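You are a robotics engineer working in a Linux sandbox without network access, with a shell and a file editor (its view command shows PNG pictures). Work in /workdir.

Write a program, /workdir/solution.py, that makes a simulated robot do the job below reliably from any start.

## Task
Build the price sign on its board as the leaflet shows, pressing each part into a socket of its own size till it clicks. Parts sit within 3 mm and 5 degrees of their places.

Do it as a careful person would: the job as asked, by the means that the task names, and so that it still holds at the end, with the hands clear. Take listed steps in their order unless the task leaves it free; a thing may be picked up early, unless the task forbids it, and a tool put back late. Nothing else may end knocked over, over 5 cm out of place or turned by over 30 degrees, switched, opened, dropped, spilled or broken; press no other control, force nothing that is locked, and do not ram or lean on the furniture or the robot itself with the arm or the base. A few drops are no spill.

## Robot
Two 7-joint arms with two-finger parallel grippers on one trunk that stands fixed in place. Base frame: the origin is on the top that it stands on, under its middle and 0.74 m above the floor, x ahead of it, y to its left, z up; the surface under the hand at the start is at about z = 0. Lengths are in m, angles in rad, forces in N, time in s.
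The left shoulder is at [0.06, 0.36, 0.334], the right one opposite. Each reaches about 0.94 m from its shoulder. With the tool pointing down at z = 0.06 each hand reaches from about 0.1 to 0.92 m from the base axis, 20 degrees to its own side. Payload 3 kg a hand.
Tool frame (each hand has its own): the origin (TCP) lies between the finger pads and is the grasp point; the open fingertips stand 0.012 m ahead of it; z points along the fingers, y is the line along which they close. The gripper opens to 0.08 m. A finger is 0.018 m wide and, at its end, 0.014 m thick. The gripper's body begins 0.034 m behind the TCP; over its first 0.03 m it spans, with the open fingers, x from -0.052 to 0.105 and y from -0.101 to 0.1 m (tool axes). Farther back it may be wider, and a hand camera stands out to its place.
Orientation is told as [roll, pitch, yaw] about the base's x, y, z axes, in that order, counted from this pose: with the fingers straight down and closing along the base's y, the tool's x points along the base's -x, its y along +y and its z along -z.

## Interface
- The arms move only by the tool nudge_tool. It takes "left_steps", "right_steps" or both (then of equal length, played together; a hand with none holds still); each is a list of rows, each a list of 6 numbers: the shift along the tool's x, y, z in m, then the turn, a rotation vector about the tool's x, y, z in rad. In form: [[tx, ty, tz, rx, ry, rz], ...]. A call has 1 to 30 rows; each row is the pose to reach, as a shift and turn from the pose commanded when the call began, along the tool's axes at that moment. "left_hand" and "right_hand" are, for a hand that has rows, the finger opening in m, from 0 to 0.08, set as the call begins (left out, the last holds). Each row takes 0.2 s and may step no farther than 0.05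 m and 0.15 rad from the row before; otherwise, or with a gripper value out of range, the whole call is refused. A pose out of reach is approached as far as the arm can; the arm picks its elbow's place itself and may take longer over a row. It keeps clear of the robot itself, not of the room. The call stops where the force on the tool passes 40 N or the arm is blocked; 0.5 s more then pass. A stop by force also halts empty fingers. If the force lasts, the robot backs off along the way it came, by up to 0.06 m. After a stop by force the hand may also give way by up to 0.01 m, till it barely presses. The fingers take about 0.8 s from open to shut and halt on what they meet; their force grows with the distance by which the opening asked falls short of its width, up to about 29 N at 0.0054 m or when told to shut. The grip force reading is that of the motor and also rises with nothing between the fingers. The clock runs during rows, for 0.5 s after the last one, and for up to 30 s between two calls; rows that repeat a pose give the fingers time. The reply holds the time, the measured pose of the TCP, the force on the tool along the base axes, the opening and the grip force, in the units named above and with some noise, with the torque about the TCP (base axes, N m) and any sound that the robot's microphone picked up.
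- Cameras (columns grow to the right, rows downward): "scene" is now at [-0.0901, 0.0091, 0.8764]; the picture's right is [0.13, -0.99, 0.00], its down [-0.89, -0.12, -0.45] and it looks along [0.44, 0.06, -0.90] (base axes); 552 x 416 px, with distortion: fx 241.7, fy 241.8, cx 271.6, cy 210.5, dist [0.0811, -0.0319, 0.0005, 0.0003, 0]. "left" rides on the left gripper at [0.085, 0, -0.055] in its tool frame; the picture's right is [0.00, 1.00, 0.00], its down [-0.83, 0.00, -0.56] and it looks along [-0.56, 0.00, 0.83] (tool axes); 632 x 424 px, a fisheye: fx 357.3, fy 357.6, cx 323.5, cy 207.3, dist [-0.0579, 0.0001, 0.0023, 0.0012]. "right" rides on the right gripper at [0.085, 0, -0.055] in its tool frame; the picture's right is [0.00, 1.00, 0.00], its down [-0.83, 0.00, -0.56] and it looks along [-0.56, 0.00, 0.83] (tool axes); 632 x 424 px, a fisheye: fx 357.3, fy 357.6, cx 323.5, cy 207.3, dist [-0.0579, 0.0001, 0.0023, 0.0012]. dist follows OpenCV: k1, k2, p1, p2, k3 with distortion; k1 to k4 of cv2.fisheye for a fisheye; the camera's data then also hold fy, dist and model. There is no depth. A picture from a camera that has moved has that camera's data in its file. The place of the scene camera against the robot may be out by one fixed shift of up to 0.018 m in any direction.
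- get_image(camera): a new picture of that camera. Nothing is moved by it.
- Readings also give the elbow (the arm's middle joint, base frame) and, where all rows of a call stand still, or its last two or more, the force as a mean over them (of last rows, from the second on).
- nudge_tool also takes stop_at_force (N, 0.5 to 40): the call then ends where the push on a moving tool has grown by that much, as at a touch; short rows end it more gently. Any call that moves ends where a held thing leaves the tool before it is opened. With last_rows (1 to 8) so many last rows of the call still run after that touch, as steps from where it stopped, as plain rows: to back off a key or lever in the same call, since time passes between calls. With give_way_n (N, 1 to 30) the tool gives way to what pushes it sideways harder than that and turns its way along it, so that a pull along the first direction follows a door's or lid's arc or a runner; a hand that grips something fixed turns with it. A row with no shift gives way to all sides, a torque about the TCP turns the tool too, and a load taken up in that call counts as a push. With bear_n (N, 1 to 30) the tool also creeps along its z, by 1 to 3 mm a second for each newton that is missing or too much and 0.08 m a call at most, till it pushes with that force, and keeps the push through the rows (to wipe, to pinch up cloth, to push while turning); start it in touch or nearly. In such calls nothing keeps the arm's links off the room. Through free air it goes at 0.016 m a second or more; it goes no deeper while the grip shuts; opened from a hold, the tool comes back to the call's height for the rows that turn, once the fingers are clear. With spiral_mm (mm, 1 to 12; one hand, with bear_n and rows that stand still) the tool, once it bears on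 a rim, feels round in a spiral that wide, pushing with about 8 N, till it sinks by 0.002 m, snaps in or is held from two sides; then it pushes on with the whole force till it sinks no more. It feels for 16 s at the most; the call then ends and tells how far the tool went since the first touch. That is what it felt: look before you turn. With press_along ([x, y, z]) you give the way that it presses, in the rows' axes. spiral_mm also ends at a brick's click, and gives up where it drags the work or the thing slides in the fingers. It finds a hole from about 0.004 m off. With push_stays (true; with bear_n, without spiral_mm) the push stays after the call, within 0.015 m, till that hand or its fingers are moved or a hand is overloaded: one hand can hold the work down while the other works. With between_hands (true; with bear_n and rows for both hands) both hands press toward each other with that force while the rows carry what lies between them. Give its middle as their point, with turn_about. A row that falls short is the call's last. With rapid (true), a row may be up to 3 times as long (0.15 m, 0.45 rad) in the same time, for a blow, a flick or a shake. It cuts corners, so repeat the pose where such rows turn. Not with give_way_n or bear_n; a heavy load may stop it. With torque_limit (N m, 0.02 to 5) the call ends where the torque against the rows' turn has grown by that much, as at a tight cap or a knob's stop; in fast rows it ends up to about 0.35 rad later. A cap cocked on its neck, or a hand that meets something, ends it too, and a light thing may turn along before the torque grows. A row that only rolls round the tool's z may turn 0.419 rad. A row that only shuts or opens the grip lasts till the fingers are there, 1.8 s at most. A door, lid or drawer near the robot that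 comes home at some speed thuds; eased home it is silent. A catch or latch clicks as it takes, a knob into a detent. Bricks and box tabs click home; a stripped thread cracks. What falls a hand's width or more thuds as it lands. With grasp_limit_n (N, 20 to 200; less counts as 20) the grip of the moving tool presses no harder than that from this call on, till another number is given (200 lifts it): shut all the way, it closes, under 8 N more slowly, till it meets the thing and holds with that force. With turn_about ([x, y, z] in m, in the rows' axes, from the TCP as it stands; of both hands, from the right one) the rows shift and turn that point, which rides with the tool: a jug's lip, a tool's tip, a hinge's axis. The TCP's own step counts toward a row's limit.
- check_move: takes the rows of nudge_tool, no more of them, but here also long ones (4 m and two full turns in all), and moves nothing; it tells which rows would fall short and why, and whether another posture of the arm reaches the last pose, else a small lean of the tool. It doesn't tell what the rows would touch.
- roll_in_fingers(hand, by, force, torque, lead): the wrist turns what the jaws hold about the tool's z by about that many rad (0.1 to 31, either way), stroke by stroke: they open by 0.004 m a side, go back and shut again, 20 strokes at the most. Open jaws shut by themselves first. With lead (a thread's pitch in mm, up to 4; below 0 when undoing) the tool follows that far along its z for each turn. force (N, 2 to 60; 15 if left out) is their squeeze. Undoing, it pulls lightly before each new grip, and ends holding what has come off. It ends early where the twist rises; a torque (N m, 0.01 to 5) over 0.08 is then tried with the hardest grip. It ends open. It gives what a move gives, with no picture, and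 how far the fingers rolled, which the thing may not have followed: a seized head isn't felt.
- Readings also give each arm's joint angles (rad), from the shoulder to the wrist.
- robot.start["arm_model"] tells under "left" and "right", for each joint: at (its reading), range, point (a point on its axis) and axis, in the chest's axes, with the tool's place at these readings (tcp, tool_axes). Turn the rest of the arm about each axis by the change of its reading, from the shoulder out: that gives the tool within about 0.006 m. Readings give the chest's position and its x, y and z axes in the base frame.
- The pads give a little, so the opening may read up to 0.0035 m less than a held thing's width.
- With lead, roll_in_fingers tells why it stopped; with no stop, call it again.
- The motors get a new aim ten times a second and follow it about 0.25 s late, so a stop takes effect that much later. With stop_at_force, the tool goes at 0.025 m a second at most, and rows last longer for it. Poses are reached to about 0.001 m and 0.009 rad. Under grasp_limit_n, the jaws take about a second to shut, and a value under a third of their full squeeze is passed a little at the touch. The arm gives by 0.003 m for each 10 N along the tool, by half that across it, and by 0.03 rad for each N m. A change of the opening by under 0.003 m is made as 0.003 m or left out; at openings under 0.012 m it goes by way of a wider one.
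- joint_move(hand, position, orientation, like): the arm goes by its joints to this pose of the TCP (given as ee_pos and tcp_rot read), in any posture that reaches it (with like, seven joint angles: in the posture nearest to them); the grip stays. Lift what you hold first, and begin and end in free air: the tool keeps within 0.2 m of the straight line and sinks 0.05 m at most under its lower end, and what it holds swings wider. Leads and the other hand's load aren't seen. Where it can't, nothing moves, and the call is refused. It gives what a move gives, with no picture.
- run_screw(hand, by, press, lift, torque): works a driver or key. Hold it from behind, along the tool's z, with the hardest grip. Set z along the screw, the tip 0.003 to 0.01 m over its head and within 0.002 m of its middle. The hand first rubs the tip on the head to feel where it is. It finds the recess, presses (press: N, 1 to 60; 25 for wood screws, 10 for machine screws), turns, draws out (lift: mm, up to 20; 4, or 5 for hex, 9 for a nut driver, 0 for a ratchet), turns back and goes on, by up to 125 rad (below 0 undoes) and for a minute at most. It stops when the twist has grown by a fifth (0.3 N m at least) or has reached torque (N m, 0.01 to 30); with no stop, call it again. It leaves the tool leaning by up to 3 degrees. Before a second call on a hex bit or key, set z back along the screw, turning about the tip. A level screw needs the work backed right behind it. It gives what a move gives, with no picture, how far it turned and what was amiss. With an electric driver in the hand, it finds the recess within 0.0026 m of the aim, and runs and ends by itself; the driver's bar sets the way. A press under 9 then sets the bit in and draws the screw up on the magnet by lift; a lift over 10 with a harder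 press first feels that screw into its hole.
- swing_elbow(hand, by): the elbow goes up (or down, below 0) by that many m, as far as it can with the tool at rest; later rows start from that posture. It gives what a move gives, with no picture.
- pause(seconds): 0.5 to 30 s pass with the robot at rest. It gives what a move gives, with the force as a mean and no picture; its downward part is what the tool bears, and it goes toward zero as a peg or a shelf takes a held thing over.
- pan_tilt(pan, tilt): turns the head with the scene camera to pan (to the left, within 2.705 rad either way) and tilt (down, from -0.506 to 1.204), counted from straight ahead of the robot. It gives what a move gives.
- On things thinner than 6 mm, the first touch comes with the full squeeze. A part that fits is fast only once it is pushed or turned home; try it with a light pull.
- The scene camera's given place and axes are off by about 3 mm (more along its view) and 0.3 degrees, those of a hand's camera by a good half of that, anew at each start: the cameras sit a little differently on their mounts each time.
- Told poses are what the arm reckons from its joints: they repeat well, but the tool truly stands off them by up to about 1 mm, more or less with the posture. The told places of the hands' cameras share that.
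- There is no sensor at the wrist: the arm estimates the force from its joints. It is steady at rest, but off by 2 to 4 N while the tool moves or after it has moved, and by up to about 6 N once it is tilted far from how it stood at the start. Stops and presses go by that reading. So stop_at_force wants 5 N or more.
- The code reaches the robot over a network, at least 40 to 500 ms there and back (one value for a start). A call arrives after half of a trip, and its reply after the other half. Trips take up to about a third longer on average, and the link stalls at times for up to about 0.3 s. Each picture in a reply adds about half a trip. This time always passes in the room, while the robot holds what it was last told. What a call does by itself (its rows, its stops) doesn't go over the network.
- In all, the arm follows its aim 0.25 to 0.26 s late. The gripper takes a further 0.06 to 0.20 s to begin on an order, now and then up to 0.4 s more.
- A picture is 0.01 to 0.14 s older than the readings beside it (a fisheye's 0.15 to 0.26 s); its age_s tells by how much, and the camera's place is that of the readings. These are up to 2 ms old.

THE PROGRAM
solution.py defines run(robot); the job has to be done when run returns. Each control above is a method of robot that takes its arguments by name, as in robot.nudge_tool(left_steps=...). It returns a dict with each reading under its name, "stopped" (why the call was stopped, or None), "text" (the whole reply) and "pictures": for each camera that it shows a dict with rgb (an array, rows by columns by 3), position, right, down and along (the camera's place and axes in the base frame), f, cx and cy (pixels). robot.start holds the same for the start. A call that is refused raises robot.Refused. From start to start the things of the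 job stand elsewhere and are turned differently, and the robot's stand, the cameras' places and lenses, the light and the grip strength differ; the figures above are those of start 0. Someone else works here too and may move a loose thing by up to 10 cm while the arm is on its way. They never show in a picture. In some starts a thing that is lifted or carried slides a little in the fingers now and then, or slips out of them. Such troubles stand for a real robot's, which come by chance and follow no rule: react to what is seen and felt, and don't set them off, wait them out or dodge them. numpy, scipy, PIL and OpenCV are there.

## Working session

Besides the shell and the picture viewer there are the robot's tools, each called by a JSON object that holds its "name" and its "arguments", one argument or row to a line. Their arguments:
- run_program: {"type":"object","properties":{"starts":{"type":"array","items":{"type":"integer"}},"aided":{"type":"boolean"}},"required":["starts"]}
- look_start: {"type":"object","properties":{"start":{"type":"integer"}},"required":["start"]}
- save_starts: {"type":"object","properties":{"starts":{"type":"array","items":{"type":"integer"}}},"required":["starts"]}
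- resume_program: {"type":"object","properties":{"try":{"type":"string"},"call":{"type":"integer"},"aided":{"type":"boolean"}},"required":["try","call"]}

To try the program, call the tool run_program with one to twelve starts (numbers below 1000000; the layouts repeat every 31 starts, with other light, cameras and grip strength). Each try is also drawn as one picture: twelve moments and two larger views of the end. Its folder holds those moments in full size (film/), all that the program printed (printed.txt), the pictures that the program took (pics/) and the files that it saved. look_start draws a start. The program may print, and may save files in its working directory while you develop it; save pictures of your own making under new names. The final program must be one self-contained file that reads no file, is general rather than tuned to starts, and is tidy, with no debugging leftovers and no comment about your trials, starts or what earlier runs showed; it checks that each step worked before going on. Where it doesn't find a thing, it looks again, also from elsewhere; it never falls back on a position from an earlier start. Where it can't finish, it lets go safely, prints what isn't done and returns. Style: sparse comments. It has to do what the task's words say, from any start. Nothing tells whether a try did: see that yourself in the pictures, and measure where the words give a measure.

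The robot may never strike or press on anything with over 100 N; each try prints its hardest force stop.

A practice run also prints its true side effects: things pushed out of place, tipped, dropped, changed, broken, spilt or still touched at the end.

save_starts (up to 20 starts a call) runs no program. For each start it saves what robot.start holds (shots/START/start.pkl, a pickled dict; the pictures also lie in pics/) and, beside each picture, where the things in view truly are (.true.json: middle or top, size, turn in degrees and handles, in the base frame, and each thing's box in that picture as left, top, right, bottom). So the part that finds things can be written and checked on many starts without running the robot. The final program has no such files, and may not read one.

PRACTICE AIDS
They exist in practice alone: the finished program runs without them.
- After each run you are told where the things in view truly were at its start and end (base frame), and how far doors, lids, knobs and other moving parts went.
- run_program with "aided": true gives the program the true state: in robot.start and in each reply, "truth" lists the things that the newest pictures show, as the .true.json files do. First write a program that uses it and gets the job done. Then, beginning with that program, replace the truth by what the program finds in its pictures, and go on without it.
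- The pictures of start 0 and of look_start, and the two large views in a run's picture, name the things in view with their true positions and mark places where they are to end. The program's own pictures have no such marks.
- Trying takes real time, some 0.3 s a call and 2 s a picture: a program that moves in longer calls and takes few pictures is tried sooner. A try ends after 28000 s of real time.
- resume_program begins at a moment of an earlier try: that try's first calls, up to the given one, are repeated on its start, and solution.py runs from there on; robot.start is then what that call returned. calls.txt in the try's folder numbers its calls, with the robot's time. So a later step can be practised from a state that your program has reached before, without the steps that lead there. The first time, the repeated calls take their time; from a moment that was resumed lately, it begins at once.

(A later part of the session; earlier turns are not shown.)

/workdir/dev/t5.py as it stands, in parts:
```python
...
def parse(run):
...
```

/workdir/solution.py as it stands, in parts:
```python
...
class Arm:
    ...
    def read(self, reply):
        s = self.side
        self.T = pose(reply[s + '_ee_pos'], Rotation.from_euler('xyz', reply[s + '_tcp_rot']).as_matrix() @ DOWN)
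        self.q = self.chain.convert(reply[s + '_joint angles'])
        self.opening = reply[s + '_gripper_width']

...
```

```bash
cd /workdir; cp solution.py dev/solution_v4_clean.py; dev/build.sh dev/logged.py dev/debug.py; python3 -c "import ast;ast.parse(open('solution.py').read())"; sed -n 290,406p src/h_job.py
```

```text
        bench.board, bench.loose, total = board, [], 0.0
        clutter = bench.clutter()
        sockets = [(kind, S) for kind in KINDS for S in bench.free_sockets(kind)]
        for kind, socket in sorted(sockets, key=lambda s: (board @ s[1])[0, 3]):
            grips = [g for arm in self.arms for g in self.seating_grips(arm, kind, board, [socket], clutter)]
            total += max(min((g.cost for g in grips if g.width == kind.waist), default=12) - 1.8, 0)
            if total > limit:
                break
        return total

    def roomier_board(self):
        """The small shift of the board, as x, y and turn from where it was found, that best frees its sockets."""
        bench, walls = self.bench, Clutter(self.bench.furniture(), floor=-1.0)
        edge = np.vstack([np.linspace(a, b, 12) for a, b, _, _ in PLATE.edges()])
        loose = [apply(p.T, p.kind.shape.V) for p in bench.loose]
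        tight = min(walls.gap(apply(bench.board, edge)[None], np.zeros(len(edge)))[0], 0.01)
        best = self.hardship(bench.board) - 1, None
        choices = (0, 0.2, -0.2, 0.38, -0.38), (0.037, 0.022), np.arange(12) * np.pi / 6
        for turn, far, angle in itertools.product(*choices):
            shift = np.array([far * np.cos(angle), far * np.sin(angle), turn])
            board = nudged(bench.board, shift - self.board_shift)
            in_the_way = sum(beyond(apply(inv(board), V), BOARD).min() < 0.004 for V in loose)
            cost = 20 * far + 3 * abs(turn) + 1.5 * in_the_way
            if cost < best[0] and walls.gap(apply(board, edge)[None], np.zeros(len(edge)))[0] >= tight:
                best = min(best, (cost + self.hardship(board, best[0] - cost), shift), key=lambda b: b[0])
        return best[1]

    def shift_board(self, shift):
        """Take the board by the rim of a socket near its middle and slide it; tells whether a hand got at it."""
        bench, step = self.bench, shift - self.board_shift
        handle, clutter = Part(None, bench.board @ HANDLE, 1), bench.clutter()
        grips = [g for g in rim_grips() if clutter.hand_gap([handle.T @ g.G], skin(g.gape))[0] > 0]
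        move = nudged(bench.board, step) @ inv(bench.board)
        for arm, ways in self.takes(handle, grips, Clutter(bench.furniture()), move):
            grip = self.go(arm, ways)
            arm.jaws(grip.gape)
            board = self.check_board(arm.view())
            if board is None or apart(board @ HANDLE, handle.T) > 0.015:
                raise Trouble('the board is not where it was', handle.T[:3, 3])
            self.take(arm, pose(apply(board, HANDLE[:3, 3]), (bench.board @ HANDLE)[:3, :3]) @ grip.G, grip, 'board')
            board, hold = bench.board, inv(bench.board) @ shifted(arm.T, UP * 2.5 * MM)
            arm.slide(board @ hold)
            arm.slide(*[nudged(board, k * step) @ hold for k in np.linspace(0, 1, 13)[1:]], stop_at_force=25)
            arm.rise(-1.5 * MM)
            bench.board = aimed([*(arm.T @ inv(hold))[:2, 3], RIM], UP, (arm.T @ inv(hold))[:3, 0])
            arm.release(grip.gape)
            arm.slide(above(arm.T))
            self.examine(bench.board[:3, 3], 0.34)
            self.board_shift += [*(bench.board - board)[:2, 3], untwist(inv(board) @ bench.board)[5]]
            return True
        return False

    # ---- handling a part

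    def come_over(self, arm, part, ways):
        """Hover over a part and look at it again; returns the part as it is now and the grip."""
        bench, kind, place = self.bench, part.kind, middle(part)
        grip = self.go(arm, ways)
        arm.jaws(grip.gape)
        view = arm.view()
        if bench.on_board(place, 0.1) and self.check_board(view) is None and self.board_lost:
            raise Trouble('the board is not where it was', bench.board[:3, 3])
        seen = [p for p in bench.note(view, place, 0.11) if p.kind is kind and distance(middle(p), place) < 0.015]
        if not seen:
            arm.snags.append(arm.T)
            bench.forget(*[p for p in bench.loose if distance(middle(p), place) < 0.01 and p.kind is kind])
            raise Trouble(f'the {kind.name} is not where it was', place)
        bench.add(seen[0])
        T = kind.like(seen[0].T, part.T)
        planned, gap = (bench.clutter(seen[0]).hand_gap([S @ grip.G], skin(grip.gape))[0] for S in (part.T, T))
        if turned(T, part.T) > 0.25 or gap < np.clip(planned, -GIVE, 0) - 3 * MM:
            raise Trouble(f'the {kind.name} lies otherwise than it seemed')
        return seen[0], T @ grip.G, grip

    def take(self, arm, goal, grip, name):
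        """Come down from above and shut the fingers on a thing."""
        start = arm.T
        arrived = arm.slide(goal @ pose([0, 0, -0.035])) and arm.slide(goal, stop_at_force=12)
        if arrived and apart(arm.T, goal) > 0.8 * MM:
            arm.slide(goal)
        if not (arrived and arm.grasp(grip.width)):
            self.missed.append(grip.width)
            arm.snags.append(start)
            arm.jaws(grip.gape)
            arm.slide(start)
            raise Trouble(f'the fingers missed the {name}', goal[:3, 3])

    def pick(self, arm, part, ways):
        part, goal, grip = self.come_over(arm, part, ways)
        self.take(arm, goal, grip, part.kind.name)
        self.bench.forget(part)
        arm.load = Held(part.kind, inv(grip.G), grip)
        arm.slide(shifted(goal, UP * 0.01), above(goal))

    def rescue(self, part):
        """Lift a part that lies askew and lay it on free table."""
        bench, kind = self.bench, part.kind
        bench.forget(*[p for p in bench.loose
                       if distance(middle(p), middle(part)) < 0.015 and p.kind.colour == kind.colour])
        bench.strays = [s for s in bench.strays if not explains(part, s)]
        for give in (0, GIVE / 2, GIVE):
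            clutter = bench.clutter(give=give)
            grips = pinches(part, clutter, np.arange(-0.003, 0.7 * kind.height, 0.003), (0.02, 0.012, 0.006))
            takes = self.takes(part, grips + plate_grips(part), clutter)
            for arm, ways in takes or self.takes(part, sweeps(part, clutter, self.rng), clutter):
                return self.fetch(arm, part, ways)
        raise Trouble(f'no hand gets at the fallen {kind.name}', middle(part))

    def fetch(self, arm, part, ways):
        """Shut the fingers on a part, however it then sits in them, and lay it on free table."""
        kind, grip = part.kind, self.go(arm, ways)
        start, goal = arm.T, part.T @ grip.G
        arm.snags.append(start)
        arm.jaws(grip.gape)
        arm.slide(goal, stop_at_force=7)
        self.bench.forget(part)
        if apart(arm.T, goal) < (3 if arm.stopped else 12) * MM:
```

{"name": "run_program", "arguments": {
  "starts": [212,221,218,222]
}}

```text
start 212: the program ran to its end; ended at 1496 s after 734 calls; force stops 0; side effects: none; picture: runs/035_start212/film.png
truly, at the start (base frame, m): sign board middle [0.216, 0.003, 0.012], turned 17.0 degrees; short red bar middle [0.197, 0.221, 0.007], turned 139.0 degrees; short red bar middle [0.35, 0.313, 0.007], turned 98.0 degrees; short red bar middle [0.037, 0.191, 0.007], turned -53.0 degrees; long red bar middle [0.375, 0.399, 0.007], turned -84.0 degrees; long red bar middle [0.237, 0.407, 0.007], turned -69.0 degrees; long red bar middle [0.415, 0.291, 0.007], turned -99.0 degrees; long red bar middle [0.27, 0.278, 0.007], turned -140.0 degrees; short green bar middle [0.074, -0.162, 0.006], turned 36.0 degrees; short green bar middle [0.219, -0.411, 0.006], turned 102.0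 degrees; short green bar middle [0.424, 0.031, 0.006], turned -81.0 degrees; long green bar middle [0.415, -0.309, 0.006], turned -1.0 degrees; long green bar middle [0.422, -0.035, 0.006], turned -109.0 degrees; long green bar middle [0.188, -0.191, 0.006], turned 18.0 degrees; long green bar middle [0.273, -0.349, 0.006], turned -62.0 degrees; yellow dot middle [0.274, 0.495, 0.007], turned 2.0 degrees
truly, at the end (base frame, m): sign board middle [0.244, -0.015, 0.012], turned 17.0 degrees; short red bar middle [0.185, -0.047, 0.027], turned 17.0 degrees; short red bar middle [0.205, -0.112, 0.027], turned 17.0 degrees; short red bar middle [0.165, 0.018, 0.027], turned 17.0 degrees; long red bar middle [0.169, -0.088, 0.027], turned 18.0 degrees; long red bar middle [0.201, -0.007, 0.027], turned -163.0 degrees; long red bar middle [0.149, -0.023, 0.027], turned -163.0 degrees; long red bar middle [0.221, -0.072, 0.027], turned -163.0 degrees; short green bar middle [0.276, 0.022, 0.027], turned -163.0 degrees; short green bar middle [0.308, -0.081, 0.027], turned -163.0 degrees; short green bar middle [0.292, -0.03, 0.027], turned 17.0 degrees; long green bar middle [0.321, -0.049, 0.027], turned 17.0 degrees; long green bar middle [0.263, -0.011, 0.027], turned 17.0 degrees; long green bar middle [0.279, -0.062, 0.027], turned -163.0 degrees; long green bar middle [0.305, 0.002, 0.027], turned -163.0 degrees; yellow dot middle [0.26, -0.095, 0.027], turned -73.0 degrees
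The sign is built.

start 221: the program ran to its end; ended at 1025 s after 586 calls; force stops 0; side effects: none; picture: runs/035_start221/film.png
truly, at the start (base frame, m): sign board middle [0.295, 0.003, 0.012], turned -90.0 degrees; short red bar middle [0.288, 0.215, 0.007], turned -7.0 degrees; short red bar middle [0.148, 0.127, 0.007], turned 62.0 degrees; short red bar middle [0.459, -0.017, 0.007], turned 72.0 degrees; long red bar middle [0.366, 0.214, 0.007], turned -137.0 degrees; long red bar middle [0.068, 0.171, 0.007], turned -58.0 degrees; long red bar middle [0.447, 0.322, 0.007], turned -17.0 degrees; long red bar middle [0.497, 0.09, 0.007], turned 161.0 degrees; short green bar middle [0.293, -0.192, 0.006], turned -24.0 degrees; short green bar middle [0.464, -0.398, 0.006], turned 98.0 degrees; short green bar middle [0.266, -0.374, 0.006], turned 5.0 degrees; long green bar middle [0.09, -0.065, 0.006], turned -32.0 degrees; long green bar middle [0.439, -0.305, 0.006], turned -17.0 degrees; long green bar middle [0.437, -0.214, 0.006], turned -122.0 degrees; long green bar middle [0.457, -0.136, 0.006], turned 54.0 degrees; blue driver middle [0.361, -0.167, 0.01], turned 14.0 degrees
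truly, at the end (base frame, m): sign board middle [0.288, 0.005, 0.012], turned -90.0 degrees; short red bar middle [0.274, 0.072, 0.027], turned 90.0 degrees; short red bar middle [0.206, 0.072, 0.027], turned -90.0 degrees; short red bar middle [0.342, 0.071, 0.027], turned 90.0 degrees; long red bar middle [0.308, 0.098, 0.027], turned 90.0 degrees; long red bar middle [0.24, 0.099, 0.027], turned -90.0 degrees; long red bar middle [0.308, 0.044, 0.027], turned 90.0 degrees; long red bar middle [0.24, 0.045, 0.027], turned 90.0 degrees; short green bar middle [0.259, -0.036, 0.027], turned 90.0 degrees; short green bar middle [0.313, -0.037, 0.027], turned 90.0 degrees; short green bar middle [0.205, -0.036, 0.027], turned 90.0 degrees; long green bar middle [0.286, -0.059, 0.027], turned -90.0 degrees; long green bar middle [0.232, -0.014, 0.027], turned -90.0 degrees; long green bar middle [0.286, -0.015, 0.027], turned -90.0 degrees; long green bar middle [0.232, -0.058, 0.027], turned -90.0 degrees; yellow dot middle [0.206, 0.014, 0.027], turned 0.0 degrees
The sign is built.

start 218: the program ran to its end; ended at 1047 s after 634 calls; force stops 1, the hardest at 40 N; side effects: none; picture: runs/035_start218/film.png
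truly, at the start (base frame, m): sign board middle [0.332, 0.01, 0.012], turned -90.0 degrees; short red bar middle [0.147, -0.024, 0.007], turned 156.0 degrees; short red bar middle [0.545, 0.265, 0.007], turned -82.0 degrees; short red bar middle [0.274, 0.198, 0.007], turned -65.0 degrees; long red bar middle [0.204, 0.31, 0.007], turned -69.0 degrees; long red bar middle [0.096, 0.127, 0.007], turned 79.0 degrees; long red bar middle [0.368, 0.277, 0.007], turned 117.0 degrees; long red bar middle [0.374, 0.431, 0.007], turned 119.0 degrees; short green bar middle [0.304, -0.231, 0.006], turned -62.0 degrees; short green bar middle [0.293, -0.314, 0.006], turned 101.0 degrees; short green bar middle [0.349, -0.42, 0.006], turned -54.0 degrees; long green bar middle [0.184, -0.143, 0.006], turned 152.0 degrees; long green bar middle [0.381, -0.166, 0.006], turned -151.0 degrees; long green bar middle [0.483, -0.09, 0.006], turned -100.0 degrees; long green bar middle [0.173, -0.265, 0.006], turned -151.0 degrees; yellow dot middle [0.454, 0.293, 0.007], turned -22.0 degrees
truly, at the end (base frame, m): sign board middle [0.326, 0.007, 0.012], turned -91.0 degrees; short red bar middle [0.313, 0.073, 0.027], turned 89.0 degrees; short red bar middle [0.245, 0.074, 0.027], turned 89.0 degrees; short red bar middle [0.381, 0.073, 0.027], turned 89.0 degrees; long red bar middle [0.347, 0.1, 0.027], turned 89.0 degrees; long red bar middle [0.279, 0.101, 0.027], turned -91.0 degrees; long red bar middle [0.279, 0.047, 0.027], turned 89.0 degrees; long red bar middle [0.347, 0.046, 0.027], turned 89.0 degrees; short green bar middle [0.35, -0.035, 0.027], turned 90.0 degrees; short green bar middle [0.243, -0.034, 0.027], turned 89.0 degrees; short green bar middle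 [0.297, -0.034, 0.027], turned 89.0 degrees; long green bar middle [0.323, -0.057, 0.027], turned -91.0 degrees; long green bar middle [0.324, -0.013, 0.027], turned -90.0 degrees; long green bar middle [0.27, -0.012, 0.027], turned -91.0 degrees; long green bar middle [0.269, -0.056, 0.027], turned -90.0 degrees; yellow dot middle [0.244, 0.016, 0.027], turned -1.0 degrees
Trying again: the short red bar lies otherwise than it seemed
The sign is built.

start 222: the program ran to its end; ended at 1167 s after 670 calls; force stops 0; side effects: none; picture: runs/035_start222/film.png
truly, at the start (base frame, m): sign board middle [0.325, 0.0, 0.012], turned -90.0 degrees; short red bar middle [0.239, 0.321, 0.007], turned -7.0 degrees; short red bar middle [0.338, 0.389, 0.007], turned 4.0 degrees; short red bar middle [0.27, 0.278, 0.007], turned -5.0 degrees; long red bar middle [0.142, -0.051, 0.007], turned -121.0 degrees; long red bar middle [0.135, 0.044, 0.007], turned 84.0 degrees; long red bar middle [0.38, 0.165, 0.007], turned 122.0 degrees; long red bar middle [0.144, 0.18, 0.007], turned 148.0 degrees; short green bar middle [0.18, -0.128, 0.006], turned 26.0 degrees; short green bar middle [0.146, -0.435, 0.006], turned -147.0 degrees; short green bar middle [0.488, -0.067, 0.006], turned -157.0 degrees; long green bar middle [0.354, -0.305, 0.006], turned -27.0 degrees; long green bar middle [0.144, -0.199, 0.006], turned 127.0 degrees; long green bar middle [0.357, -0.233, 0.006], turned -22.0 degrees; long green bar middle [0.295, -0.304, 0.006], turned -169.0 degrees; yellow dot middle [0.343, 0.227, 0.007], turned -47.0 degrees
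truly, at the end (base frame, m): sign board middle [0.319, -0.004, 0.012], turned -89.0 degrees; short red bar middle [0.236, 0.061, 0.027], turned -89.0 degrees; short red bar middle [0.372, 0.062, 0.027], turned -89.0 degrees; short red bar middle [0.304, 0.062, 0.027], turned 91.0 degrees; long red bar middle [0.27, 0.034, 0.027], turned -89.0 degrees; long red bar middle [0.337, 0.089, 0.027], turned -89.0 degrees; long red bar middle [0.338, 0.035, 0.027], turned 91.0 degrees; long red bar middle [0.269, 0.088, 0.027], turned -89.0 degrees; short green bar middle [0.344, -0.046, 0.027], turned 91.0 degrees; short green bar middle [0.236, -0.047, 0.027], turned -89.0 degrees; short green bar middle [0.29, -0.047, 0.027], turned 91.0 degrees; long green bar middle [0.263, -0.069, 0.027], turned 91.0 degrees; long green bar middle [0.263, -0.025, 0.027], turned -89.0 degrees; long green bar middle [0.317, -0.068, 0.027], turned 91.0 degrees; long green bar middle [0.317, -0.024, 0.027], turned -89.0 degrees; yellow dot middle [0.236, 0.003, 0.027], turned -179.0 degrees
Trying again: the long red bar lies otherwise than it seemed
Trying again: the long red bar slipped out
Trying again: the visor slipped out
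The sign is built.
```

```bash
cd /workdir; ls runs/034_start221 | head; cat runs/034_start221/printed.txt; grep -n -i "force\|stop" runs/034_start221/calls.txt | head -5; head -c 1500 runs/034_start221/calls.txt; cat dev/show.py
```

```text
calls.txt
film
film.png
pics
printed.txt
solution.py
Trying again: the yellow dot did not go into its socket
Trying again: the yellow dot lies otherwise than it seemed
Trying again: the yellow dot lies otherwise than it seemed
Trying again: the yellow dot lies otherwise than it seemed
Trying again: the yellow dot lies otherwise than it seemed
Trying again: the yellow dot lies otherwise than it seemed
Trying again: the yellow dot lies otherwise than it seemed
The sign is built.
1 1.6 s nudge_tool
2 2.7 s nudge_tool
3 6.4 s joint_move
4 6.7 s get_image
5 9.4 s joint_move
6 9.7 s get_image
7 12.6 s joint_move
8 12.9 s get_image
9 15.8 s joint_move
10 16.1 s get_image
11 18.5 s joint_move
12 20.4 s joint_move
13 20.7 s get_image
14 24.0 s joint_move
15 24.2 s get_image
16 27.6 s joint_move
17 27.8 s get_image
18 30.3 s joint_move
19 30.6 s get_image
20 51.3 s joint_move
21 52.9 s nudge_tool
22 53.1 s get_image
23 54.5 s nudge_tool
24 56.7 s nudge_tool
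25 58.8 s nudge_tool
26 60.2 s nudge_tool
27 62.6 s joint_move
28 64.6 s nudge_tool
29 66.5 s joint_move
30 68.2 s joint_move
31 68.5 s get_image
32 69.6 s nudge_tool
33 71.1 s nudge_tool
34 73.2 s nudge_tool
35 74.8 s nudge_tool
36 75.9 s nudge_tool
37 77.7 s joint_move
38 80.3 s joint_move
39 83.4 s joint_move
40 83.6 s get_image
41 84.8 s nudge_tool
42 86.4 s nudge_tool
43 86.6 s get_image
44 87.8 s nudge_tool
45 90.7 s nudge_tool
46 92.2 s nudge_tool
47 93.4 s nudge_tool
48 93.6 s get_image
49 97.8 s joint_move
50 103.8 s joint_move
51 105.3 s nudge_tool
52 105.6 s get_image
53 107.3 s nudge_tool
54 109.5 s nudge_tool
55 110.4 s nudge_tool
56 112.5 s nudge_tool
57 113.9 s nudge_tool
58 117.1 s joint_move
59 118.7 s nudge_tool
60 122.3 s joint_move
61 123.8 s joint_move
62 124.1 s get_image
63 125.3 s nudge_tool
64 126.8 s nudge_tool
65 128.9 s nudge_tool
66 130.5 s nudge_tool
67 132.0 s nudge_tool
68 134.4 s joint_move
69 136.5 s joint_move
70 140.0 s joint_move
71 140.2 s get_image
72 141.5 s nudge_timport sys,re
f=sys.argv[1]; pat=sys.argv[2]; b=int(sys.argv[3]) if len(sys.argv)>3 else 0; a=int(sys.argv[4]) if len(sys.argv)>4 else 0
L=[re.sub(r' +',' ',re.sub(r'stops so far: \d+, the hardest at \d+ N','',l.rstrip())) for l in open(f'/workdir/runs/{f}/log.txt')]
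L=[re.sub(r"'orientation': \[[^\]]*\]|'press_along': \[[^\]]*\]|'hand': |'position': |_tool",'',l) for l in L]
if re.fullmatch(r'\d+-\d+',pat):
    lo,hi=map(int,pat.split('-')); n=0
    for l in L:
        m=re.match(r'(\d+) \[',l); n=int(m[1]) if m else n
        if lo<=n<=hi: print(l[:420])
else:
    last=-9
    for i,l in enumerate(L):
        if re.search(pat,l):
            if i-b>last+1 and (a or b): print('--')
            for j in range(max(i-b,last+1),min(i+a+1,len(L))): print(L[j][:420]); last=j
```

```bash
cd /workdir; cat src/g_hand.py src/f_plan2.py
```

```text
# ---------------------------------------------------------------- moving an arm

class Trouble(Exception):
    """A step didn't work. The second argument, if any, is the place to look at next."""


class Dropped(Trouble):
    pass


Held = namedtuple('Held', 'kind T grip')


class Arm:
    def __init__(self, robot, side):
        self.robot, self.side, self.chain = robot, side, Chain(side)
        self.load, self.other, self.mount, self.calibrated = None, None, LENS, False
        self.clicked, self.stopped, self.snags = False, False, []
        self.read(robot.start)

    def read(self, reply):
        s = self.side
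        self.T = pose(reply[s + '_ee_pos'], Rotation.from_euler('xyz', reply[s + '_tcp_rot']).as_matrix() @ DOWN)
        self.q = self.chain.convert(reply[s + '_joint angles'])
        self.opening = reply[s + '_gripper_width']

    def call(self, name, **arguments):
        reply = getattr(self.robot, name)(**arguments)
        self.stopped = bool(reply['stopped'])
        self.clicked |= any(word in str(reply.get('heard')) for word in ('snap', 'click'))
        for arm in (self, self.other):
            arm.read(reply)
        for arm in (self, self.other):
            told = f'({arm.side} hand): the held thing left' in str(reply['stopped'])
            if arm.load is not None and (told or arm.opening < arm.load.grip.width / 2):
                kind, arm.load = arm.load.kind, None
                raise Dropped(f'the {kind.name} slipped out', arm.T[:3, 3] * [1, 1, 0])

    @property
    def held_at(self):
        return self.T @ self.load.T

    def body(self):
        return body(self.chain, self.q, self.skin())

    def stump(self):
        """The pieces of this arm that cannot get out of the way."""
        column = [(0, 0, z, radius) for z, radius in ((0.165, 0.064), (0.225, 0.07), (0.29, 0.085), (0.333, 0.09))]
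        return Body(np.vstack([BALLS[FRAME == 0, 1:], column]) + [*self.chain.base, 0], np.array([[0, 0, 9.0, 0]]))

    def skin(self):
        return skin(self.opening, None if self.load is None else apply(self.load.T, self.load.kind.shape.V))

    def slide(self, *poses, speed=0.12, **how):
        """Move the tool on straight lines through these poses; tells whether it got there."""
        path = [self.T]
        for T in poses:
            path += line(path[-1], T, 0.2 * speed)[1:]
        for i in range(1, len(path), 30):
            self.rows([untwist(inv(self.T) @ T).tolist() for T in path[i:i + 30]], **how)
            if self.stopped:
                return False
        return apart(self.T, path[-1]) < 2.5 * MM and turned(self.T, path[-1]) < 0.04

    def rows(self, rows, **how):
        self.call('nudge_tool', **{self.side + '_steps': rows}, **how)

    def still(self, count, **how):
        self.rows([[0.0] * 6] * count, **how)

    def jaws(self, opening):
        if abs(opening - self.opening) > 1.5 * MM:
            self.still(3, **{self.side + '_hand': float(min(opening, 0.08))})

    def grasp(self, width):
        """Shut the fingers; tells whether they met a thing of this width."""
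        self.still(5, **{self.side + '_hand': 0.0})
        for _ in range(2):
            if self.opening > width + 2 * MM:
                self.still(3)
        return max(width - 4 * MM, width / 2) < self.opening < width + 2 * MM

    def bear(self, force, **how):
        self.still(3, bear_n=force, press_along=(-self.T[2, :3]).tolist(), **how)

    def release(self, opening):
        self.load = None
        self.jaws(opening)

    def rise(self, by):
        return self.slide(shifted(self.T, UP * by))

    def joint_move(self, q):
        T = self.chain.tool(q)
        self.call('joint_move', hand=self.side, position=T[:3, 3].tolist(), like=self.chain.convert(q).tolist(),
                  orientation=Rotation.from_matrix(T[:3, :3] @ DOWN).as_euler('xyz').tolist())

    def swing(self, q, halvings=3):
        """Go straight to a posture, in shorter steps if the robot refuses, and back again if it meets something."""
        start = self.q
        try:
            self.joint_move(q)
        except self.robot.Refused:
            if abs(q - start).max() < 0.25:
                return self.slide(self.chain.tool(q), stop_at_force=12)
            return halvings > 0 and all(self.swing(v, halvings - 1) for v in ((start + q) / 2, q))
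        if not self.stopped:
            return True
        with contextlib.suppress(self.robot.Refused):
            self.joint_move(start)
        return False

    def run_along(self, path):
        """Swing through these postures; gives up if the arm ends off the way that was found clear."""
        stops = [q for a, b in zip([self.q] + path, path) for q in legs(self.chain, a, b)]
        return all(self.swing(q) and (q is stops[-1] or abs(self.q - q).max() < 0.16) for q in stops)

    def travel(self, Q, cost, clutter, fence):
        """Go to the cheapest of these postures to which there is a way; returns its index, or None.
        A load stays within the fence if it can."""
        other, hand = self.other.body(), self.skin()
        cost = cost + effort(Q, self.q) + 99 * (link_slack(self.chain, Q, clutter, other) < -0.012)
        cost = cost + 20 * np.maximum(UPRIGHT_ARM - abs(Q[:, 1]), 0)

        def room(V):
            return slack(self.chain, V, clutter, hand, other)

        def fenced(goal):
            limit = min(fence(self.chain.frames([self.q, goal])[0][:, 8]).min() - 0.02, 0)
            return lambda V: np.minimum(room(V), fence(self.chain.frames(V)[0][:, 8]) - limit)

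        for attempt in range(5):
            if cost.min() > 90:
                break
            best, tries = cost.argmin(), 200 + 100 * attempt
            path = self.load and route(self.chain, self.q, Q[best], fenced(Q[best]), 2 * tries)
            path = path or route(self.chain, self.q, Q[best], room, tries)
            if path and self.run_along(path):
                return best
            cost = cost + 1.5 * (effort(Q, Q[best]) < 0.6)
            self.snags += [self.chain.tool(Q[best])] * (attempt == 0)
        return None

    def view(self):
        other = self.other
        solids = [s.moved(self.T) for s in fingers(self.opening) + PALM]
        solids += [s.moved(other.T) for s in fingers(other.opening) + PALM + STALK]
        balls = np.vstack([self.body().links[FRAME[~IN_HAND] < 6], other.body().links])
        view = View(self.robot.get_image(camera=self.side)['pictures'][self.side], self.T @ self.mount, solids, balls)
        if not self.calibrated and self.opening > 0.079:
            self.calibrate(view)
        return view

    def calibrate(self, view):
        """Find where the camera sits from the open finger pads in its picture."""
        guesses = [self.T @ pose(np.array([0.83, 0, 0.56]) * k * MM) for k in (-2, 0, 2)]
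        best = max((fit(view, OPEN_PADS, T, [2 * MM] * 3 + [1e-3] * 3, reaches=(12, 8, 5, 3, 2, 2)) for T in guesses),
                   key=lambda f: f.score)
        if best.score > 0.75:
            self.mount, self.calibrated = inv(best.T) @ view.T, True
            view.T = self.T @ self.mount


# ---------------------------------------------------------------- grips
# G is the tool's pose in the part's frame.

Grip = namedtuple('Grip', 'G width gape cost')
Ways = namedtuple('Ways', 'Q cost tags')
HOVER, TIP_GAP, GIVE = 0.055, 2.5 * MM, 5 * MM
# Tilts of the hand, camera up, with the lift that each needs to keep the hand's body off the table.
LEANS = ((0, 0), (0.4, 0), (-0.4, 0), (0.75, 0), (0.93, 0), (1.0, 0.0045))


def dip(tilt):
    """How far the lowest corner of a tilted fingertip lies below the grasp point."""
    return 0.012 * np.cos(tilt) + 0.009 * abs(np.sin(tilt))


def head_grips(kind):
    """Grips from above that leave the foot free for its socket."""
    lowest = 0.0205 if kind.finned else 0.009
    sides = [(0, kind.waist, 0.0)] + [(np.pi / 2, kind.length, 0.3)] * int(kind.blunt and kind.length > kind.width)
    return [Grip(aimed([0, 0, lowest + dip(tilt)], -UP, [1, 0, 0]) @ spin('z', yaw + half) @ spin('y', tilt),
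                 width, max(width + 0.01, 0.02), cost + 4 * abs(tilt))
            for tilt in (0, 0.35, -0.35) for yaw, width, cost in sides for half in (0, np.pi)]


def foot_grips(kind, attitude):
    """Grips on the ends of the foot that leave the head free for the other hand."""
    if attitude == UPTURNED:
        poses = [(aimed([0, 0, -0.0075], UP, [0, 1, 0]) @ spin('z', half), 0) for half in (0, np.pi)]
    else:
        poses = [(aimed([0, dip(t) + TIP_GAP - kind.width / 2, 0.0045 - dip(np.pi / 2 - t)],
                        [0, -np.cos(t), np.sin(t)], [0, 0, -1]), 5 * t) for t in (0, 0.3)]
    return [Grip(G, kind.foot[0], min(kind.length + 0.008, 0.08), cost) for G, cost in poses]


def rim_grips():
    return [Grip(aimed([0, 0, TIP_GAP + dip(tilt)], -UP, [1, 0, 0]) @ spin('z', half) @ spin('y', tilt),
                 0.0136, 0.021, 4 * abs(tilt))
            for tilt in (0, 0.25, -0.25) for half in (0, np.pi)]


def plate_grips(part):
    """Grips on the strip of a lying visor's plate that stands above its fin."""
    if not part.kind.finned or abs(part.T[2, 1]) < 0.9:
        return []
    side = spin('z', np.pi * (part.T[2, 1] < 0))
    down = side @ aimed([0, 0, 0], [0, -1, 0], [1, 0, 0])
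    return [Grip(shifted(down, apply(side, [x, TIP_GAP + dip(tilt), 0.00425])) @ spin('z', half) @ spin('y', tilt),
                 0.0085, 0.021, abs(tilt) + 25 * abs(x))
            for x in (0, 0.025, -0.025) for tilt, _ in LEANS for half in (0, np.pi)]


def pinches(part, clutter, raises=(0,), spares=(0.014, 0.008)):
    """Grips that do to shift a part however it lies, and on whose way the fingers meet nothing else."""
    kind, out = part.kind, []
    level = aimed(middle(part), UP, part.T[:3, 0] if abs(part.T[2, 0]) < 0.9 else part.T[:3, 1])
    P = apply(inv(level) @ part.T, kind.cloud[0])
    centre, size = (P.min(0) + P.max(0)) / 2, np.ptp(P, axis=0)
    choices = (0, 1), (0, 0.2, -0.2, 0.36, -0.36), (0, 0.35, -0.35), LEANS, raises
    for axis, off, skew, (tilt, lift), up in itertools.product(*choices):
        if skew and not (axis and off):
            continue
        place = centre + off * size * np.eye(3)[1 - axis]
        under = P[abs(P - place)[:, 1 - axis] < 0.009, 2].min()
        for half in (0, np.pi):
            T = aimed([0, 0, 0], -UP, np.eye(3)[1 - axis]) @ spin('z', half + skew) @ spin('y', tilt)
            T[:3, 3] = [*(place - 0.006 * T[:3, 2])[:2], under + up + lift + dip(tilt) + TIP_GAP]
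            x, y, z = apply(inv(T), P).T
            swept, held = y[(abs(x) < 0.009) & (z < 0.012)], y[(abs(x) < 0.008) & (abs(z - 0.002) < 0.007)]
            if len(held) < 8 or np.ptp(swept) > min(np.ptp(held) + 0.005, 0.077):
                continue
            T, width = level @ T @ pose([0, (swept.min() + swept.max()) / 2, 0]), np.ptp(swept)
            if clutter.hand_gap([T], skin(width))[0] > -MM:
                cost = abs(tilt) + 3 * abs(off) + 3 * abs(skew) + 0.6 * (axis == 0)
                cost += 150 * lift + 1.8 * abs(up) / size[2]
                out += [Grip(inv(part.T) @ T, width * (1 - abs(skew) / 2), min(width + spare, 0.08),
                             cost + 80 * (spares[0] - spare)) for spare in spares]
    return out


def sweeps(part, clutter, rng, count=40000):
    """Wide open grips beside a part, in which one finger sweeps it over to the other. Their width is not known."""
    P, along, hand = apply(part.T, part.kind.cloud[0][::6]), part.T[:3, 0] * [1, 1, 0], skin(0.08)
    ranges = np.array([(0, 2 * np.pi), (-0.5, 1.05), (-0.45, 0.45), (-0.032, 0.032), (-0.011, -0.003), (0, 0.006)])
    yaw, tilt, off, aside, back, up = rng.uniform(*ranges.T, (count, 6)).T
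    T = np.tile(np.eye(4), (count, 1, 1))
    T[:, :3, :3] = R = DOWN @ Rotation.from_euler('ZY', np.c_[yaw, tilt]).as_matrix()
    T[:, :3, 3] = middle(part) + np.outer(off * part.kind.length, along)
    T[:, :3, 3] += aside[:, None] * R[:, :, 1] + back[:, None] * R[:, :, 2]
    T[:, 2, 3] = P[:, 2].min() + up + dip(tilt) + TIP_GAP
    T = T[guard_gap(T[:, :3, 3], R) > 0][:2500]
    for things in (Clutter(part.kind.shape.at(part.T), floor=-1.0), clutter):
        T = T[[things.hand_gap([S], hand)[0] > 0.5 * MM for S in T]]
    x, _, z = ((P - T[:, None, :3, 3]) @ T[:, :3, :3]).T
    bite = ((abs(x) < 0.008) & (abs(z - 0.003) < 0.008)).mean(0) * part.kind.length / 0.016
    return [Grip(inv(part.T) @ S, 0, 0.08, 1 + S[2, 2] + 2 * abs(S[:3, 1] @ along) + 0.3 / b)
            for S, b in zip(T, bite) if b > 0.06]


def parting(grip):
    """The opening with which the fingers let go among seated parts."""
    return max(grip.width + 0.006, 0.013)


def above(T):
    """The pose back along the tool from which it comes in."""
    return T @ pose([0, 0, -HOVER / max(-T[2, 2], 0.6)])


def gather(options):
    """Join (postures, costs, tag) triples."""
    options = [o for o in options if len(o[0])]
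    if not options:
        return None
    Q, cost, tags = zip(*options)
    return Ways(np.vstack(Q), np.concatenate(cost), [tag for tag, rows in zip(tags, Q) for _ in rows])


def approach(arm, poses, opening, clutter):
    """Postures at the first pose from which the hand slides clear of all things through the others, and costs."""
    def path(step):
        return poses[:1] + [T for A, B in zip(poses, poses[1:]) for T in line(A, B, step)[1:]]

    end, hand = poses[-1], skin(opening)
    if (apart(end, pose(arm.chain.base)) > 0.95 or clutter.hand_gap(poses, hand).min() < 0
            or clutter.hand_gap(path(0.012), hand).min() < 0):
        return np.zeros((0, 7)), np.zeros(0)
    Q, cost = postures(arm.chain, path(0.03), clutter, arm.other.stump())
    snags = sum(apart(poses[0], T) < 0.015 and turned(poses[0], T) < 0.2 for T in arm.snags)
    return Q, cost + 2.5 * max(-arm.chain.sign * end[1, 3], 0) + 3 * snags
```

```bash
cd /workdir; ls runs/034_start221/pics | tr '\n' ' ' | sed 's/[0-9]*_[a-z]*.json//g' | tail -c 1500; cat dev/last.py; cat dev/yel.py; cat dev/seeat.py
```

```text
ng  067_right.png  080_left.png  091_left.png  094_left.png  100_left.png  105_left.png  117_right.png  127_right.png  130_right.png  136_right.png  141_left.png  151_right.png  160_right.png  163_right.png  169_right.png  172_left.png  183_right.png  191_right.png  194_right.png  199_right.png  205_right.png  215_left.png  225_left.png  228_left.png  233_left.png  239_right.png  249_left.png  258_left.png  262_left.png  267_left.png  270_right.png  282_left.png  290_left.png  293_left.png  298_left.png  304_left.png  315_right.png  325_right.png  328_right.png  333_right.png  340_left.png  350_right.png  360_right.png  363_right.png  368_right.png  373_right.png  382_left.png  389_left.png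  392_left.png  398_left.png  403_right.png  416_left.png  423_left.png  426_left.png  431_left.png  435_right.png  445_left.png  452_left.png  455_left.png  460_left.png  465_left.png  476_right.png  488_right.png  491_right.png  496_right.png  503_left.png  512_left.png  515_left.png  521_left.png  527_right.png  537_left.png  548_left.png  551_left.png  560_left.png  563_left.png  569_left.png  572_left.png  578_left.png  581_left.png  590_left.png  594_left.png  605_left.png  611_right.png  617_left.png  622_right.png  627_left.png  633_right.png  643_left.png  646_left.png  654_left.png  657_left.png  662_left.png  667_right.png  677_left.png  686_left.png  688_left.png  691_left.png  696_left.png  700_left.png  711_right.png  721_right.png  723_right.png  726_right.png  731_right.png import sys,glob,os,cv2,numpy as np
ims=[]
for a in sys.argv[1:]:
    run,ks=a.split(':')
    fs=sorted(glob.glob(f'/workdir/runs/{run}/pics/*.png'),key=lambda f:int(os.path.basename(f).split('_')[0]))
    for k in map(int,ks.split(',')):
        im=(255*(cv2.imread(fs[-k])/255)**0.55).astype(np.uint8); cv2.putText(im,f'{run[-3:]} -{k}',(5,20),0,0.7,(0,255,255),2); ims.append(cv2.resize(im,None,fx=0.8,fy=0.8,interpolation=cv2.INTER_AREA))
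while len(ims)%3: ims.append(ims[0]*0)
cv2.imwrite('m0.png',np.vstack([np.hstack(ims[i:i+3]) for i in range(0,len(ims),3)]))
from seeat import *
fs=sorted(glob.glob(f'/workdir/runs/{sys.argv[1]}/pics/*.json'),key=num); ims=[]
for f in fs:
    if not int(sys.argv[2])<=num(f)<=int(sys.argv[3]): continue
    v=load(f); m=morph(colour_masks(cv2.GaussianBlur(v.tinted,(0,0),0.8))['yellow'],cv2.MORPH_OPEN,5)
    n,l,st,c=cv2.connectedComponentsWithStats(np.uint8(m))
    if n<2 or st[1:,4].max()<380: continue
    c=c[1+st[1:,4].argmax()]; im=cv2.getRectSubPix((255*(v.rgb/255)**0.65).astype(np.uint8),(170,170),tuple(map(float,c))); cv2.putText(im,str(num(f)),(2,14),0,0.5,(255,255,255),1); ims.append(im); print(num(f),(v.eye*1e3).round(),end='; ')
while len(ims)%8: ims.append(ims[0]*0)
cv2.imwrite('m0.png',np.vstack([np.hstack(ims[i:i+8]) for i in range(0,len(ims),8)])[...,::-1])
# seeat.py RUN x y [lo hi max] : pictures of a clean run that show this point
from common import *
from PIL import Image
def load(f):
    c=json.load(open(f)); c['rgb']=np.array(Image.open(f[:-4]+'png').convert('RGB'))
    v=View(c); tool=v.T@inv(LENS); v.solids=[s.moved(tool) for s in fingers(0.08)+PALM]; return v
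def num(f): return int(os.path.basename(f).split('_')[0])
if __name__=='__main__':
    fs=sorted(glob.glob(f'/workdir/runs/{sys.argv[1]}/pics/*.json'),key=num); p=np.array([[float(sys.argv[2]),float(sys.argv[3]),0.007]])
    lo,hi,mx=map(int,sys.argv[4:7]); ims=[]
    for f in fs:
        if not lo<=num(f)<=hi or 'scene' in f: continue
        v=load(f)
        if v.shows(p,MAST+ARM_FEET)[0] and np.linalg.norm(v.eye-p)<0.6:
            im=(255*(v.rgb/255)**0.7).astype(np.uint8).copy(); cv2.circle(im,tuple(v.project(p)[0].astype(int)),25,(255,255,0),1); cv2.putText(im,str(num(f)),(5,20),0,0.7,(255,255,0),2); ims.append(cv2.resize(im,None,fx=0.7,fy=0.7,interpolation=cv2.INTER_AREA)); print(num(f),v.eye.round(2),end='; ')
    ims=ims[:mx]
    while len(ims)%3: ims.append(ims[0]*0)
    cv2.imwrite('m0.png',np.vstack([np.hstack(ims[i:i+3]) for i in range(0,len(ims),3)])[...,::-1])
```

```bash
cd /workdir; python3 dev/show.py 035_start218 'stopped|Trying' 3 3 | head -40; python3 dev/show.py 035_start222 'slipped' 6 1 | cut -c1-300
```

```text
--
 # fit_board (0.1s) 0.87 n=494 [ 0.28 0.23 -0.14 -1.9 1.4 1.47]
 # locate (0.0s) 0.97 n=72 [ 0.33 0.01 0.26 -0.04 4.35 -0.52]
49 [130] nudge {'left_steps': '1 rows to [-0.47 0.55 2.6 0.16 7.82 -4.79]'} -> t=88.8 p=[386.7 73.3 45.8] q=[-1.12 0.35 0.32 -2.57 -0.42 2.88 1.16] F=[0.0, 0.4, -1.8] w=0.013 g=37.8
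50 [133] nudge {'left_steps': '3 rows to [0. 0. 0. 0. 0. 0.]', 'bear_n': 25, , 'spiral_mm': 3} -> t=91.5 p=[386.8 74.4 38.9] q=[-1.11 0.37 0.3 -2.57 -0.42 2.89 1.16] F=[0.0, 0.8, 0.6] w=0.013 g=38.1 stopped in row 3 (left hand): it sank and bears again, or is held from two sides; the commanded pose is now the measured one the left tool went since the first touch: [-0.0006, 0.0007, -0.0043] heard: snap stopped in row 
 # bear (0.0s) clicked True
51 [134] nudge {'left_steps': '3 rows to [0. 0. 0. 0. 0. 0.]', 'left_hand': 0.02} -> t=93.0 p=[386.8 74.4 38.9] q=[-1.11 0.37 0.3 -2.56 -0.42 2.89 1.16] F=[0.2, 0.4, -0.7] w=0.02 g=0.1
52 [136] nudge {'left_steps': '2 rows to [ 0.45 0. -45. 0. 0. 0. ]'} -> t=94.0 p=[385.9 74.7 83.5] q=[-1.21 0.23 0.44 -2.6 -0.26 2.79 1.04] F=[0.4, 0.5, -0.3] w=0.02 g=0.2
--
 # fit_board (0.1s) 0.96 n=431 [ 0.31 0.18 -0.69 -2.34 1.42 0.34]
 # locate (0.0s) 0.95 n=72 [ 0.52 0.02 0.35 0.9 -6.1 0.67]
92 [206] nudge {'right_steps': '1 rows to [ 0.01 0.43 2.4 -6.59 -11.2 3.11]'} -> t=158.0 p=[250.9 75.7 43.9] q=[ 0.12 0.69 0.91 -2.36 -1.1 2.54 -2.79] F=[0.6, 0.7, 0.8] w=0.013 g=37.9
93 [209] nudge {'right_steps': '3 rows to [0. 0. 0. 0. 0. 0.]', 'bear_n': 25, , 'spiral_mm': 3} -> t=160.9 p=[250.2 74.5 36.3] q=[ 0.14 0.7 0.89 -2.36 -1.12 2.55 -2.79] F=[0.1, -1.1, 2.5] w=0.013 g=37.7 stopped in row 3 (right hand): it sank and bears again, or is held from two sides; the commanded pose is now the measured one the right tool went since the first touch: [-0.0008, -0.0009, -0.0044] heard: snap stopped 
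 # bear (0.0s) clicked True
94 [210] nudge {'right_steps': '3 rows to [0. 0. 0. 0. 0. 0.]', 'right_hand': 0.02} -> t=162.3 p=[250.2 74.5 36.3] q=[ 0.14 0.7 0.89 -2.36 -1.12 2.55 -2.79] F=[0.4, -0.3, 1.2] w=0.02 g=0.1
95 [211] nudge {'right_steps': '2 rows to [ 0.18 0.27 -45. 0. 0. 0. ]'} -> t=163.4 p=[249.8 73.9 81.2] q=[ 0.02 0.61 1.03 -2.41 -0.98 2.51 -2.88] F=[-0.7, -0.1, 1.2] w=0.02 g=0.0
--
 # fit_board (0.1s) 0.89 n=511 [-0.07 -0.39 -0.63 2.27 -1.11 -1.04]
 # locate (0.0s) 0.95 n=66 [-0.36 0. 0.24 1. 5.33 -0.01]
136 [271] nudge {'right_steps': '1 rows to [-0.58 0.14 2.85 1.78 0.99 1.05]'} -> t=228.6 p=[318. 74.8 45.7] q=[ 0.37 0.54 0.57 -2.32 -0.69 2.71 -0.04] F=[0.3, -0.7, 0.5] w=0.013 g=38.1
137 [274] nudge {'right_steps': '3 rows to [0. 0. 0. 0. 0. 0.]', 'bear_n': 25, , 'spiral_mm': 3} -> t=231.3 p=[317.8 73.8 38.8] q=[ 0.41 0.55 0.55 -2.31 -0.71 2.69 -0.02] F=[-0.3, 0.6, 1.0] w=0.013 g=38.0 stopped in row 3 (right hand): it sank and bears again, or is held from two sides; the commanded pose is now the measured one the right tool went since the first touch: [-0.0005, -0.0008, -0.0044] heard: snap stoppe
 # bear (0.0s) clicked True
138 [275] nudge {'right_steps': '3 rows to [0. 0. 0. 0. 0. 0.]', 'right_hand': 0.02} -> t=233.0 p=[317.9 73.6 38.8] q=[ 0.4 0.55 0.55 -2.31 -0.71 2.71 -0.02] F=[0.5, -0.2, 0.2] w=0.02 g=0.0
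139 [276] nudge {'right_steps': '2 rows to [ -0.18 -0.31 -45. 0. 0. 0. ]'} -> t=234.0 p=[317.7 73.4 83.9] q=[ 0.31 0.44 0.67 -2.35 -0.58 2.64 -0.11] F=[0.7, -1.0, -0.4] w=0.02 g=0.1
--
 # fit_board (0.1s) 0.92 n=440 [-0.02 -0.05 -0.32 0.02 -1.93 1.65]
 # locate (0.0s) 0.95 n=89 [ 0.25 0.01 0.29 -0.44 1.4 -0.41]
168 [326] nudge {'left_steps': '1 rows to [ 0.84 0.14 3.44 0.05 -2.66 -3.9 ]'} -> t=281.9 p=[284.4 102. 44.8] q=[ 0.87 -0.59 -2.04 -2.73 -1.38 2.61 0.1 ] F=[1.6, 0.0, -1.2] w=0.013 g=38.4
169 [332] nudge {'left_steps': '3 rows to [0. 0. 0. 0. 0. 0.]', 'bear_n': 25, , 'spiral_mm': 3} -> t=287.8 p=[283.9 102.4 38.4] q=[ 0.89 -0.62 -2.08 -2.72 -1.42 2.61 0.12] F=[0.6, 0.6, -0.2] w=0.013 g=38.0 stopped in row 3 (left hand): it sank and bears again, or is held from two sides; the commanded pose is now the measured one the left tool went since the first touch: [-0.001, -0.0004, -0.0011] heard: snap stopped 
 # bear (0.0s) clicked True
170 [333] nudge {'left_steps': '3 rows to [0. 0. 0. 0. 0. 0.]', 'left_hand': 0.02} -> t=289.2 p=[283.9 102.4 38.4] q=[ 0.89 -0.62 -2.08 -2.72 -1.42 2.61 0.12] F=[0.0, 0.9, -1.3] w=0.02 g=0.1
171 [334] nudge {'left_steps': '2 rows to [ -0.13 0. -45. 0. 0. 0. ]'} -> t=290.3 p=[283.4 102.3 82.9] q=[ 0.64 -0.52 -1.77 -2.8 -1.18 2.59 -0.04] F=[1.1, 1.1, -1.7] w=0.02 g=0.1
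--
 # fit_board (0.1s) 0.91 n=594 [ 0.16 0.07 -0.43 0.74 0.16 -0.73]
 # locate (0.0s) 0.96 n=90 [ 0.25 -0.01 0.2 -0.19 1.81 -0.56]
196 [378] nudge {'right_steps': '1 rows to [ 0. 0.23 3.15 -4.79 1.25 5.55]'} -> t=329.0 p=[349.7 48.7 44.8] q=[ 0.57 0.46 0.33 -2.35 -0.41 2.76 -1.89] F=[0.9, -0.6, 1.2] w=0.013 g=37.9
197 [388] nudge {'right_steps': '3 rows to [0. 0. 0. 0. 0. 0.]', 'bear_n': 25, , 'spiral_mm': 3} -> t=335.5 p=[349.3 48.4 37.2] q=[ 0.58 0.48 0.32 -2.35 -0.43 2.78 -1.87] F=[0.8, -0.4, 0.3] w=0.013 g=38.0 stopped in row 3 (right hand): it sank and bears again, or is held from two sides; the commanded pose is now the measured one the right tool went since the first touch: [-0.0004, -0.0004, -0.001] heard: snap stopped
 # bear (0.0s) clicked True
198 [390] nudge {'right_steps': '3 rows to [0. 0. 0. 0. 0. 0.]', 'right_hand': 0.02} -> t=336.9 p=[349.3 48.4 37.2] q=[ 0.58 0.48 0.32 -2.35 -0.44 2.78 -1.87] F=[0.7, -0.3, 0.3] w=0.02 g=0.0
199 [391] nudge {'right_steps': '2 rows to [ 0.18 0.09 -45. 0. 0. 0. ]'} -> t=338.0 p=[348.7 48.1 82. ] q=[ 0.5 0.36 0.41 -2.38 -0.35 2.7 -1.94] F=[0.6, -0.3, -0.3] w=0.02 g=0.0
--
211 [447] nudge {'right_steps': '3 rows to [0. 0. 0. 0. 0. 0.]', 'right_hand': 0.06} -> t=393.9 p=[414.2 293.5 125.1] q=[ 1.23 0.75 -0.19 -1.6 -2.61 2.92 -3.44] F=[-1.2, 2.4, -2.5] w=0.0601 g=0.0
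212 [448] nudge {'left_steps': '2 rows to [ -0. -0. -40. 0. 0. 0.]'} -> t=395.0 p=[441.3 323. 175.8] q=[ 1.68 0.37 -1.61 -2.53 -0.03 2.15 0.74] F=[-2.7, -1.4, 0.7] w=0.0132 g=36.7
 # hand_over (0.9s) done
213 [455] joint_move {'right', [0.4773, -0.0176, 0.1396], 'like': [0.7, 0.25, 0.06, -2.37, -1.76, 2.55, -3.22], } -> t=398.8 p=[477.1 -18.2 139. ] q=[ 0.7 0.25 0.06 -2.37 -1.76 2.55 -3.22] F=[-2.2, 1.0, -0.6] w=0.0601 g=0.0
214 [459] joint_move {'right', [0.5462, -0.2614, 0.407], 'like': [0.2, -0.2, 0.0, -2.1, 0.0, 1.9, -1.5], } -> t=402.1 p=[ 545.7 -261.5 407.3] q=[ 0.25 -0.2 -0.05 -2.1 -0.01 1.9 -1.49] F=[0.4, 0.8, -0.7] w=0.0601 g=0.1
215 [462] joint_move {'left', [0.2736, 0.0341, 0.084], 'like': [0.49, 0.6, -1.27, -2.65, 1.15, 2.51, 1.33], } -> t=403.9 p=[427.8 251.7 148. ] q=[ 1.29 0.41 -1.47 -2.53 0.27 2.19 0.87] F=[-2.1, 0.6, -0.4] w=0.0 g=28.3 stopped (left hand): the held thing left the tool; the commanded pose is now the m
 # go TROUBLE ('the long red bar slipped out', array([0.43, 0.25, 0. ]))
 # insert TROUBLE ('the long red bar slipped out', array([0.43, 0.25, 0. ]))
 # mount TROUBLE ('the long red bar slipped out', array([0.43, 0.25, 0. ]))
216 [465] joint_move {'left', [0.4672, 0.2517, 0.2067], 'like': [0.29, 0.17, -0.51, -2.19, -0.05, 1.76, -0.21], } -> t=407.3 p=[467.1 251.7 206.5] q=[ 0.29 0.17 -0.5 -2.2 -0.06 1.76 -0.21] F=[-2.2, -0.8, -1.5] w=0.0 g=27.7
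--
625 [1290] nudge {'right_steps': '1 rows to [ 0.74 -1.31 21.21 1.23 3.59 8.73]'} -> t=1089.1 p=[ 485.7 -152.9 57.7] q=[ 0.4 0.35 0.02 -2.47 -0.6 2.84 0.19] F=[-1.6, 0.2, 0.6] w=0.0216 g=0.0
626 [1292] nudge {'right_steps': '2 rows to [-0.25 0.56 35.25 1.23 0.04 0.22]', 'stop_at_force': 12} -> t=1091.2 p=[ 489.6 -156.1 22.5] q=[ 0.44 0.46 -0.04 -2.43 -0.67 2.91 0.25] F=[-1.2, 1.0, 0.1] w=0.0216 g=0.1
627 [1293] nudge {'right_steps': '5 rows to [0. 0. 0. 0. 0. 0.]', 'right_hand': 0.0} -> t=1093.3 p=[ 489.6 -156.7 23.1] q=[ 0.44 0.46 -0.04 -2.43 -0.67 2.9 0.25] F=[-0.1, -0.4, 0.4] w=0.0078 g=37.4
628 [1295] nudge {'right_steps': '3 rows to [ -0.14 -0.4 -55.64 -4.77 -2.91 0.75]'} -> t=1094.6 p=[ 482.7 -150.1 77. ] q=[ 0.38 0.29 0.06 -2.49 -0.56 2.8 0.15] F=[-0.5, 0.8, -1.6] w=0.0078 g=37.0
 # pick (0.4s) done
629 [1296] joint_move {'right', [0.4431, -0.2047, 0.0784], 'like': [1.13, 0.27, -0.67, -2.56, 0.22, 2.6, 1.05], } -> t=1096.3 p=[ 469.6 -178.8 70.4] q=[ 0.64 0.28 -0.2 -2.52 -0.26 2.72 0.5 ] F=[0.0, 0.0, 0.9] w=0.0 g=26.0 stopped (right hand): the held thing left the tool; the commanded pose is now 
 # go TROUBLE ('the visor slipped out', array([ 0.47, -0.18, 0. ]))
 # set_down TROUBLE ('the visor slipped out', array([ 0.47, -0.18, 0. ]))
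 # mount TROUBLE ('the visor slipped out', array([ 0.47, -0.18, 0. ]))
630 [1299] joint_move {'right', [0.509, -0.1788, 0.2067], 'like': [0.44, 0.31, -0.14, -1.97, 0.21, 1.69, 0.21], } -> t=1099.4 p=[ 508.8 -179.4 206.6] q=[ 0.43 0.3 -0.13 -1.97 0.21 1.69 0.21] F=[0.4, 0.7, -1.3] w=0.0 g=25.4Traceback (most recent call last):
  File "/workdir/dev/show.py", line 15, in <module>
    for j in range(max(i-b,last+1),min(i+a+1,len(L))): print(L[j][:420]); last=j
                                                       ~~~~~^^^^^^^^^^^^
BrokenPipeError: [Errno 32] Broken pipe
```

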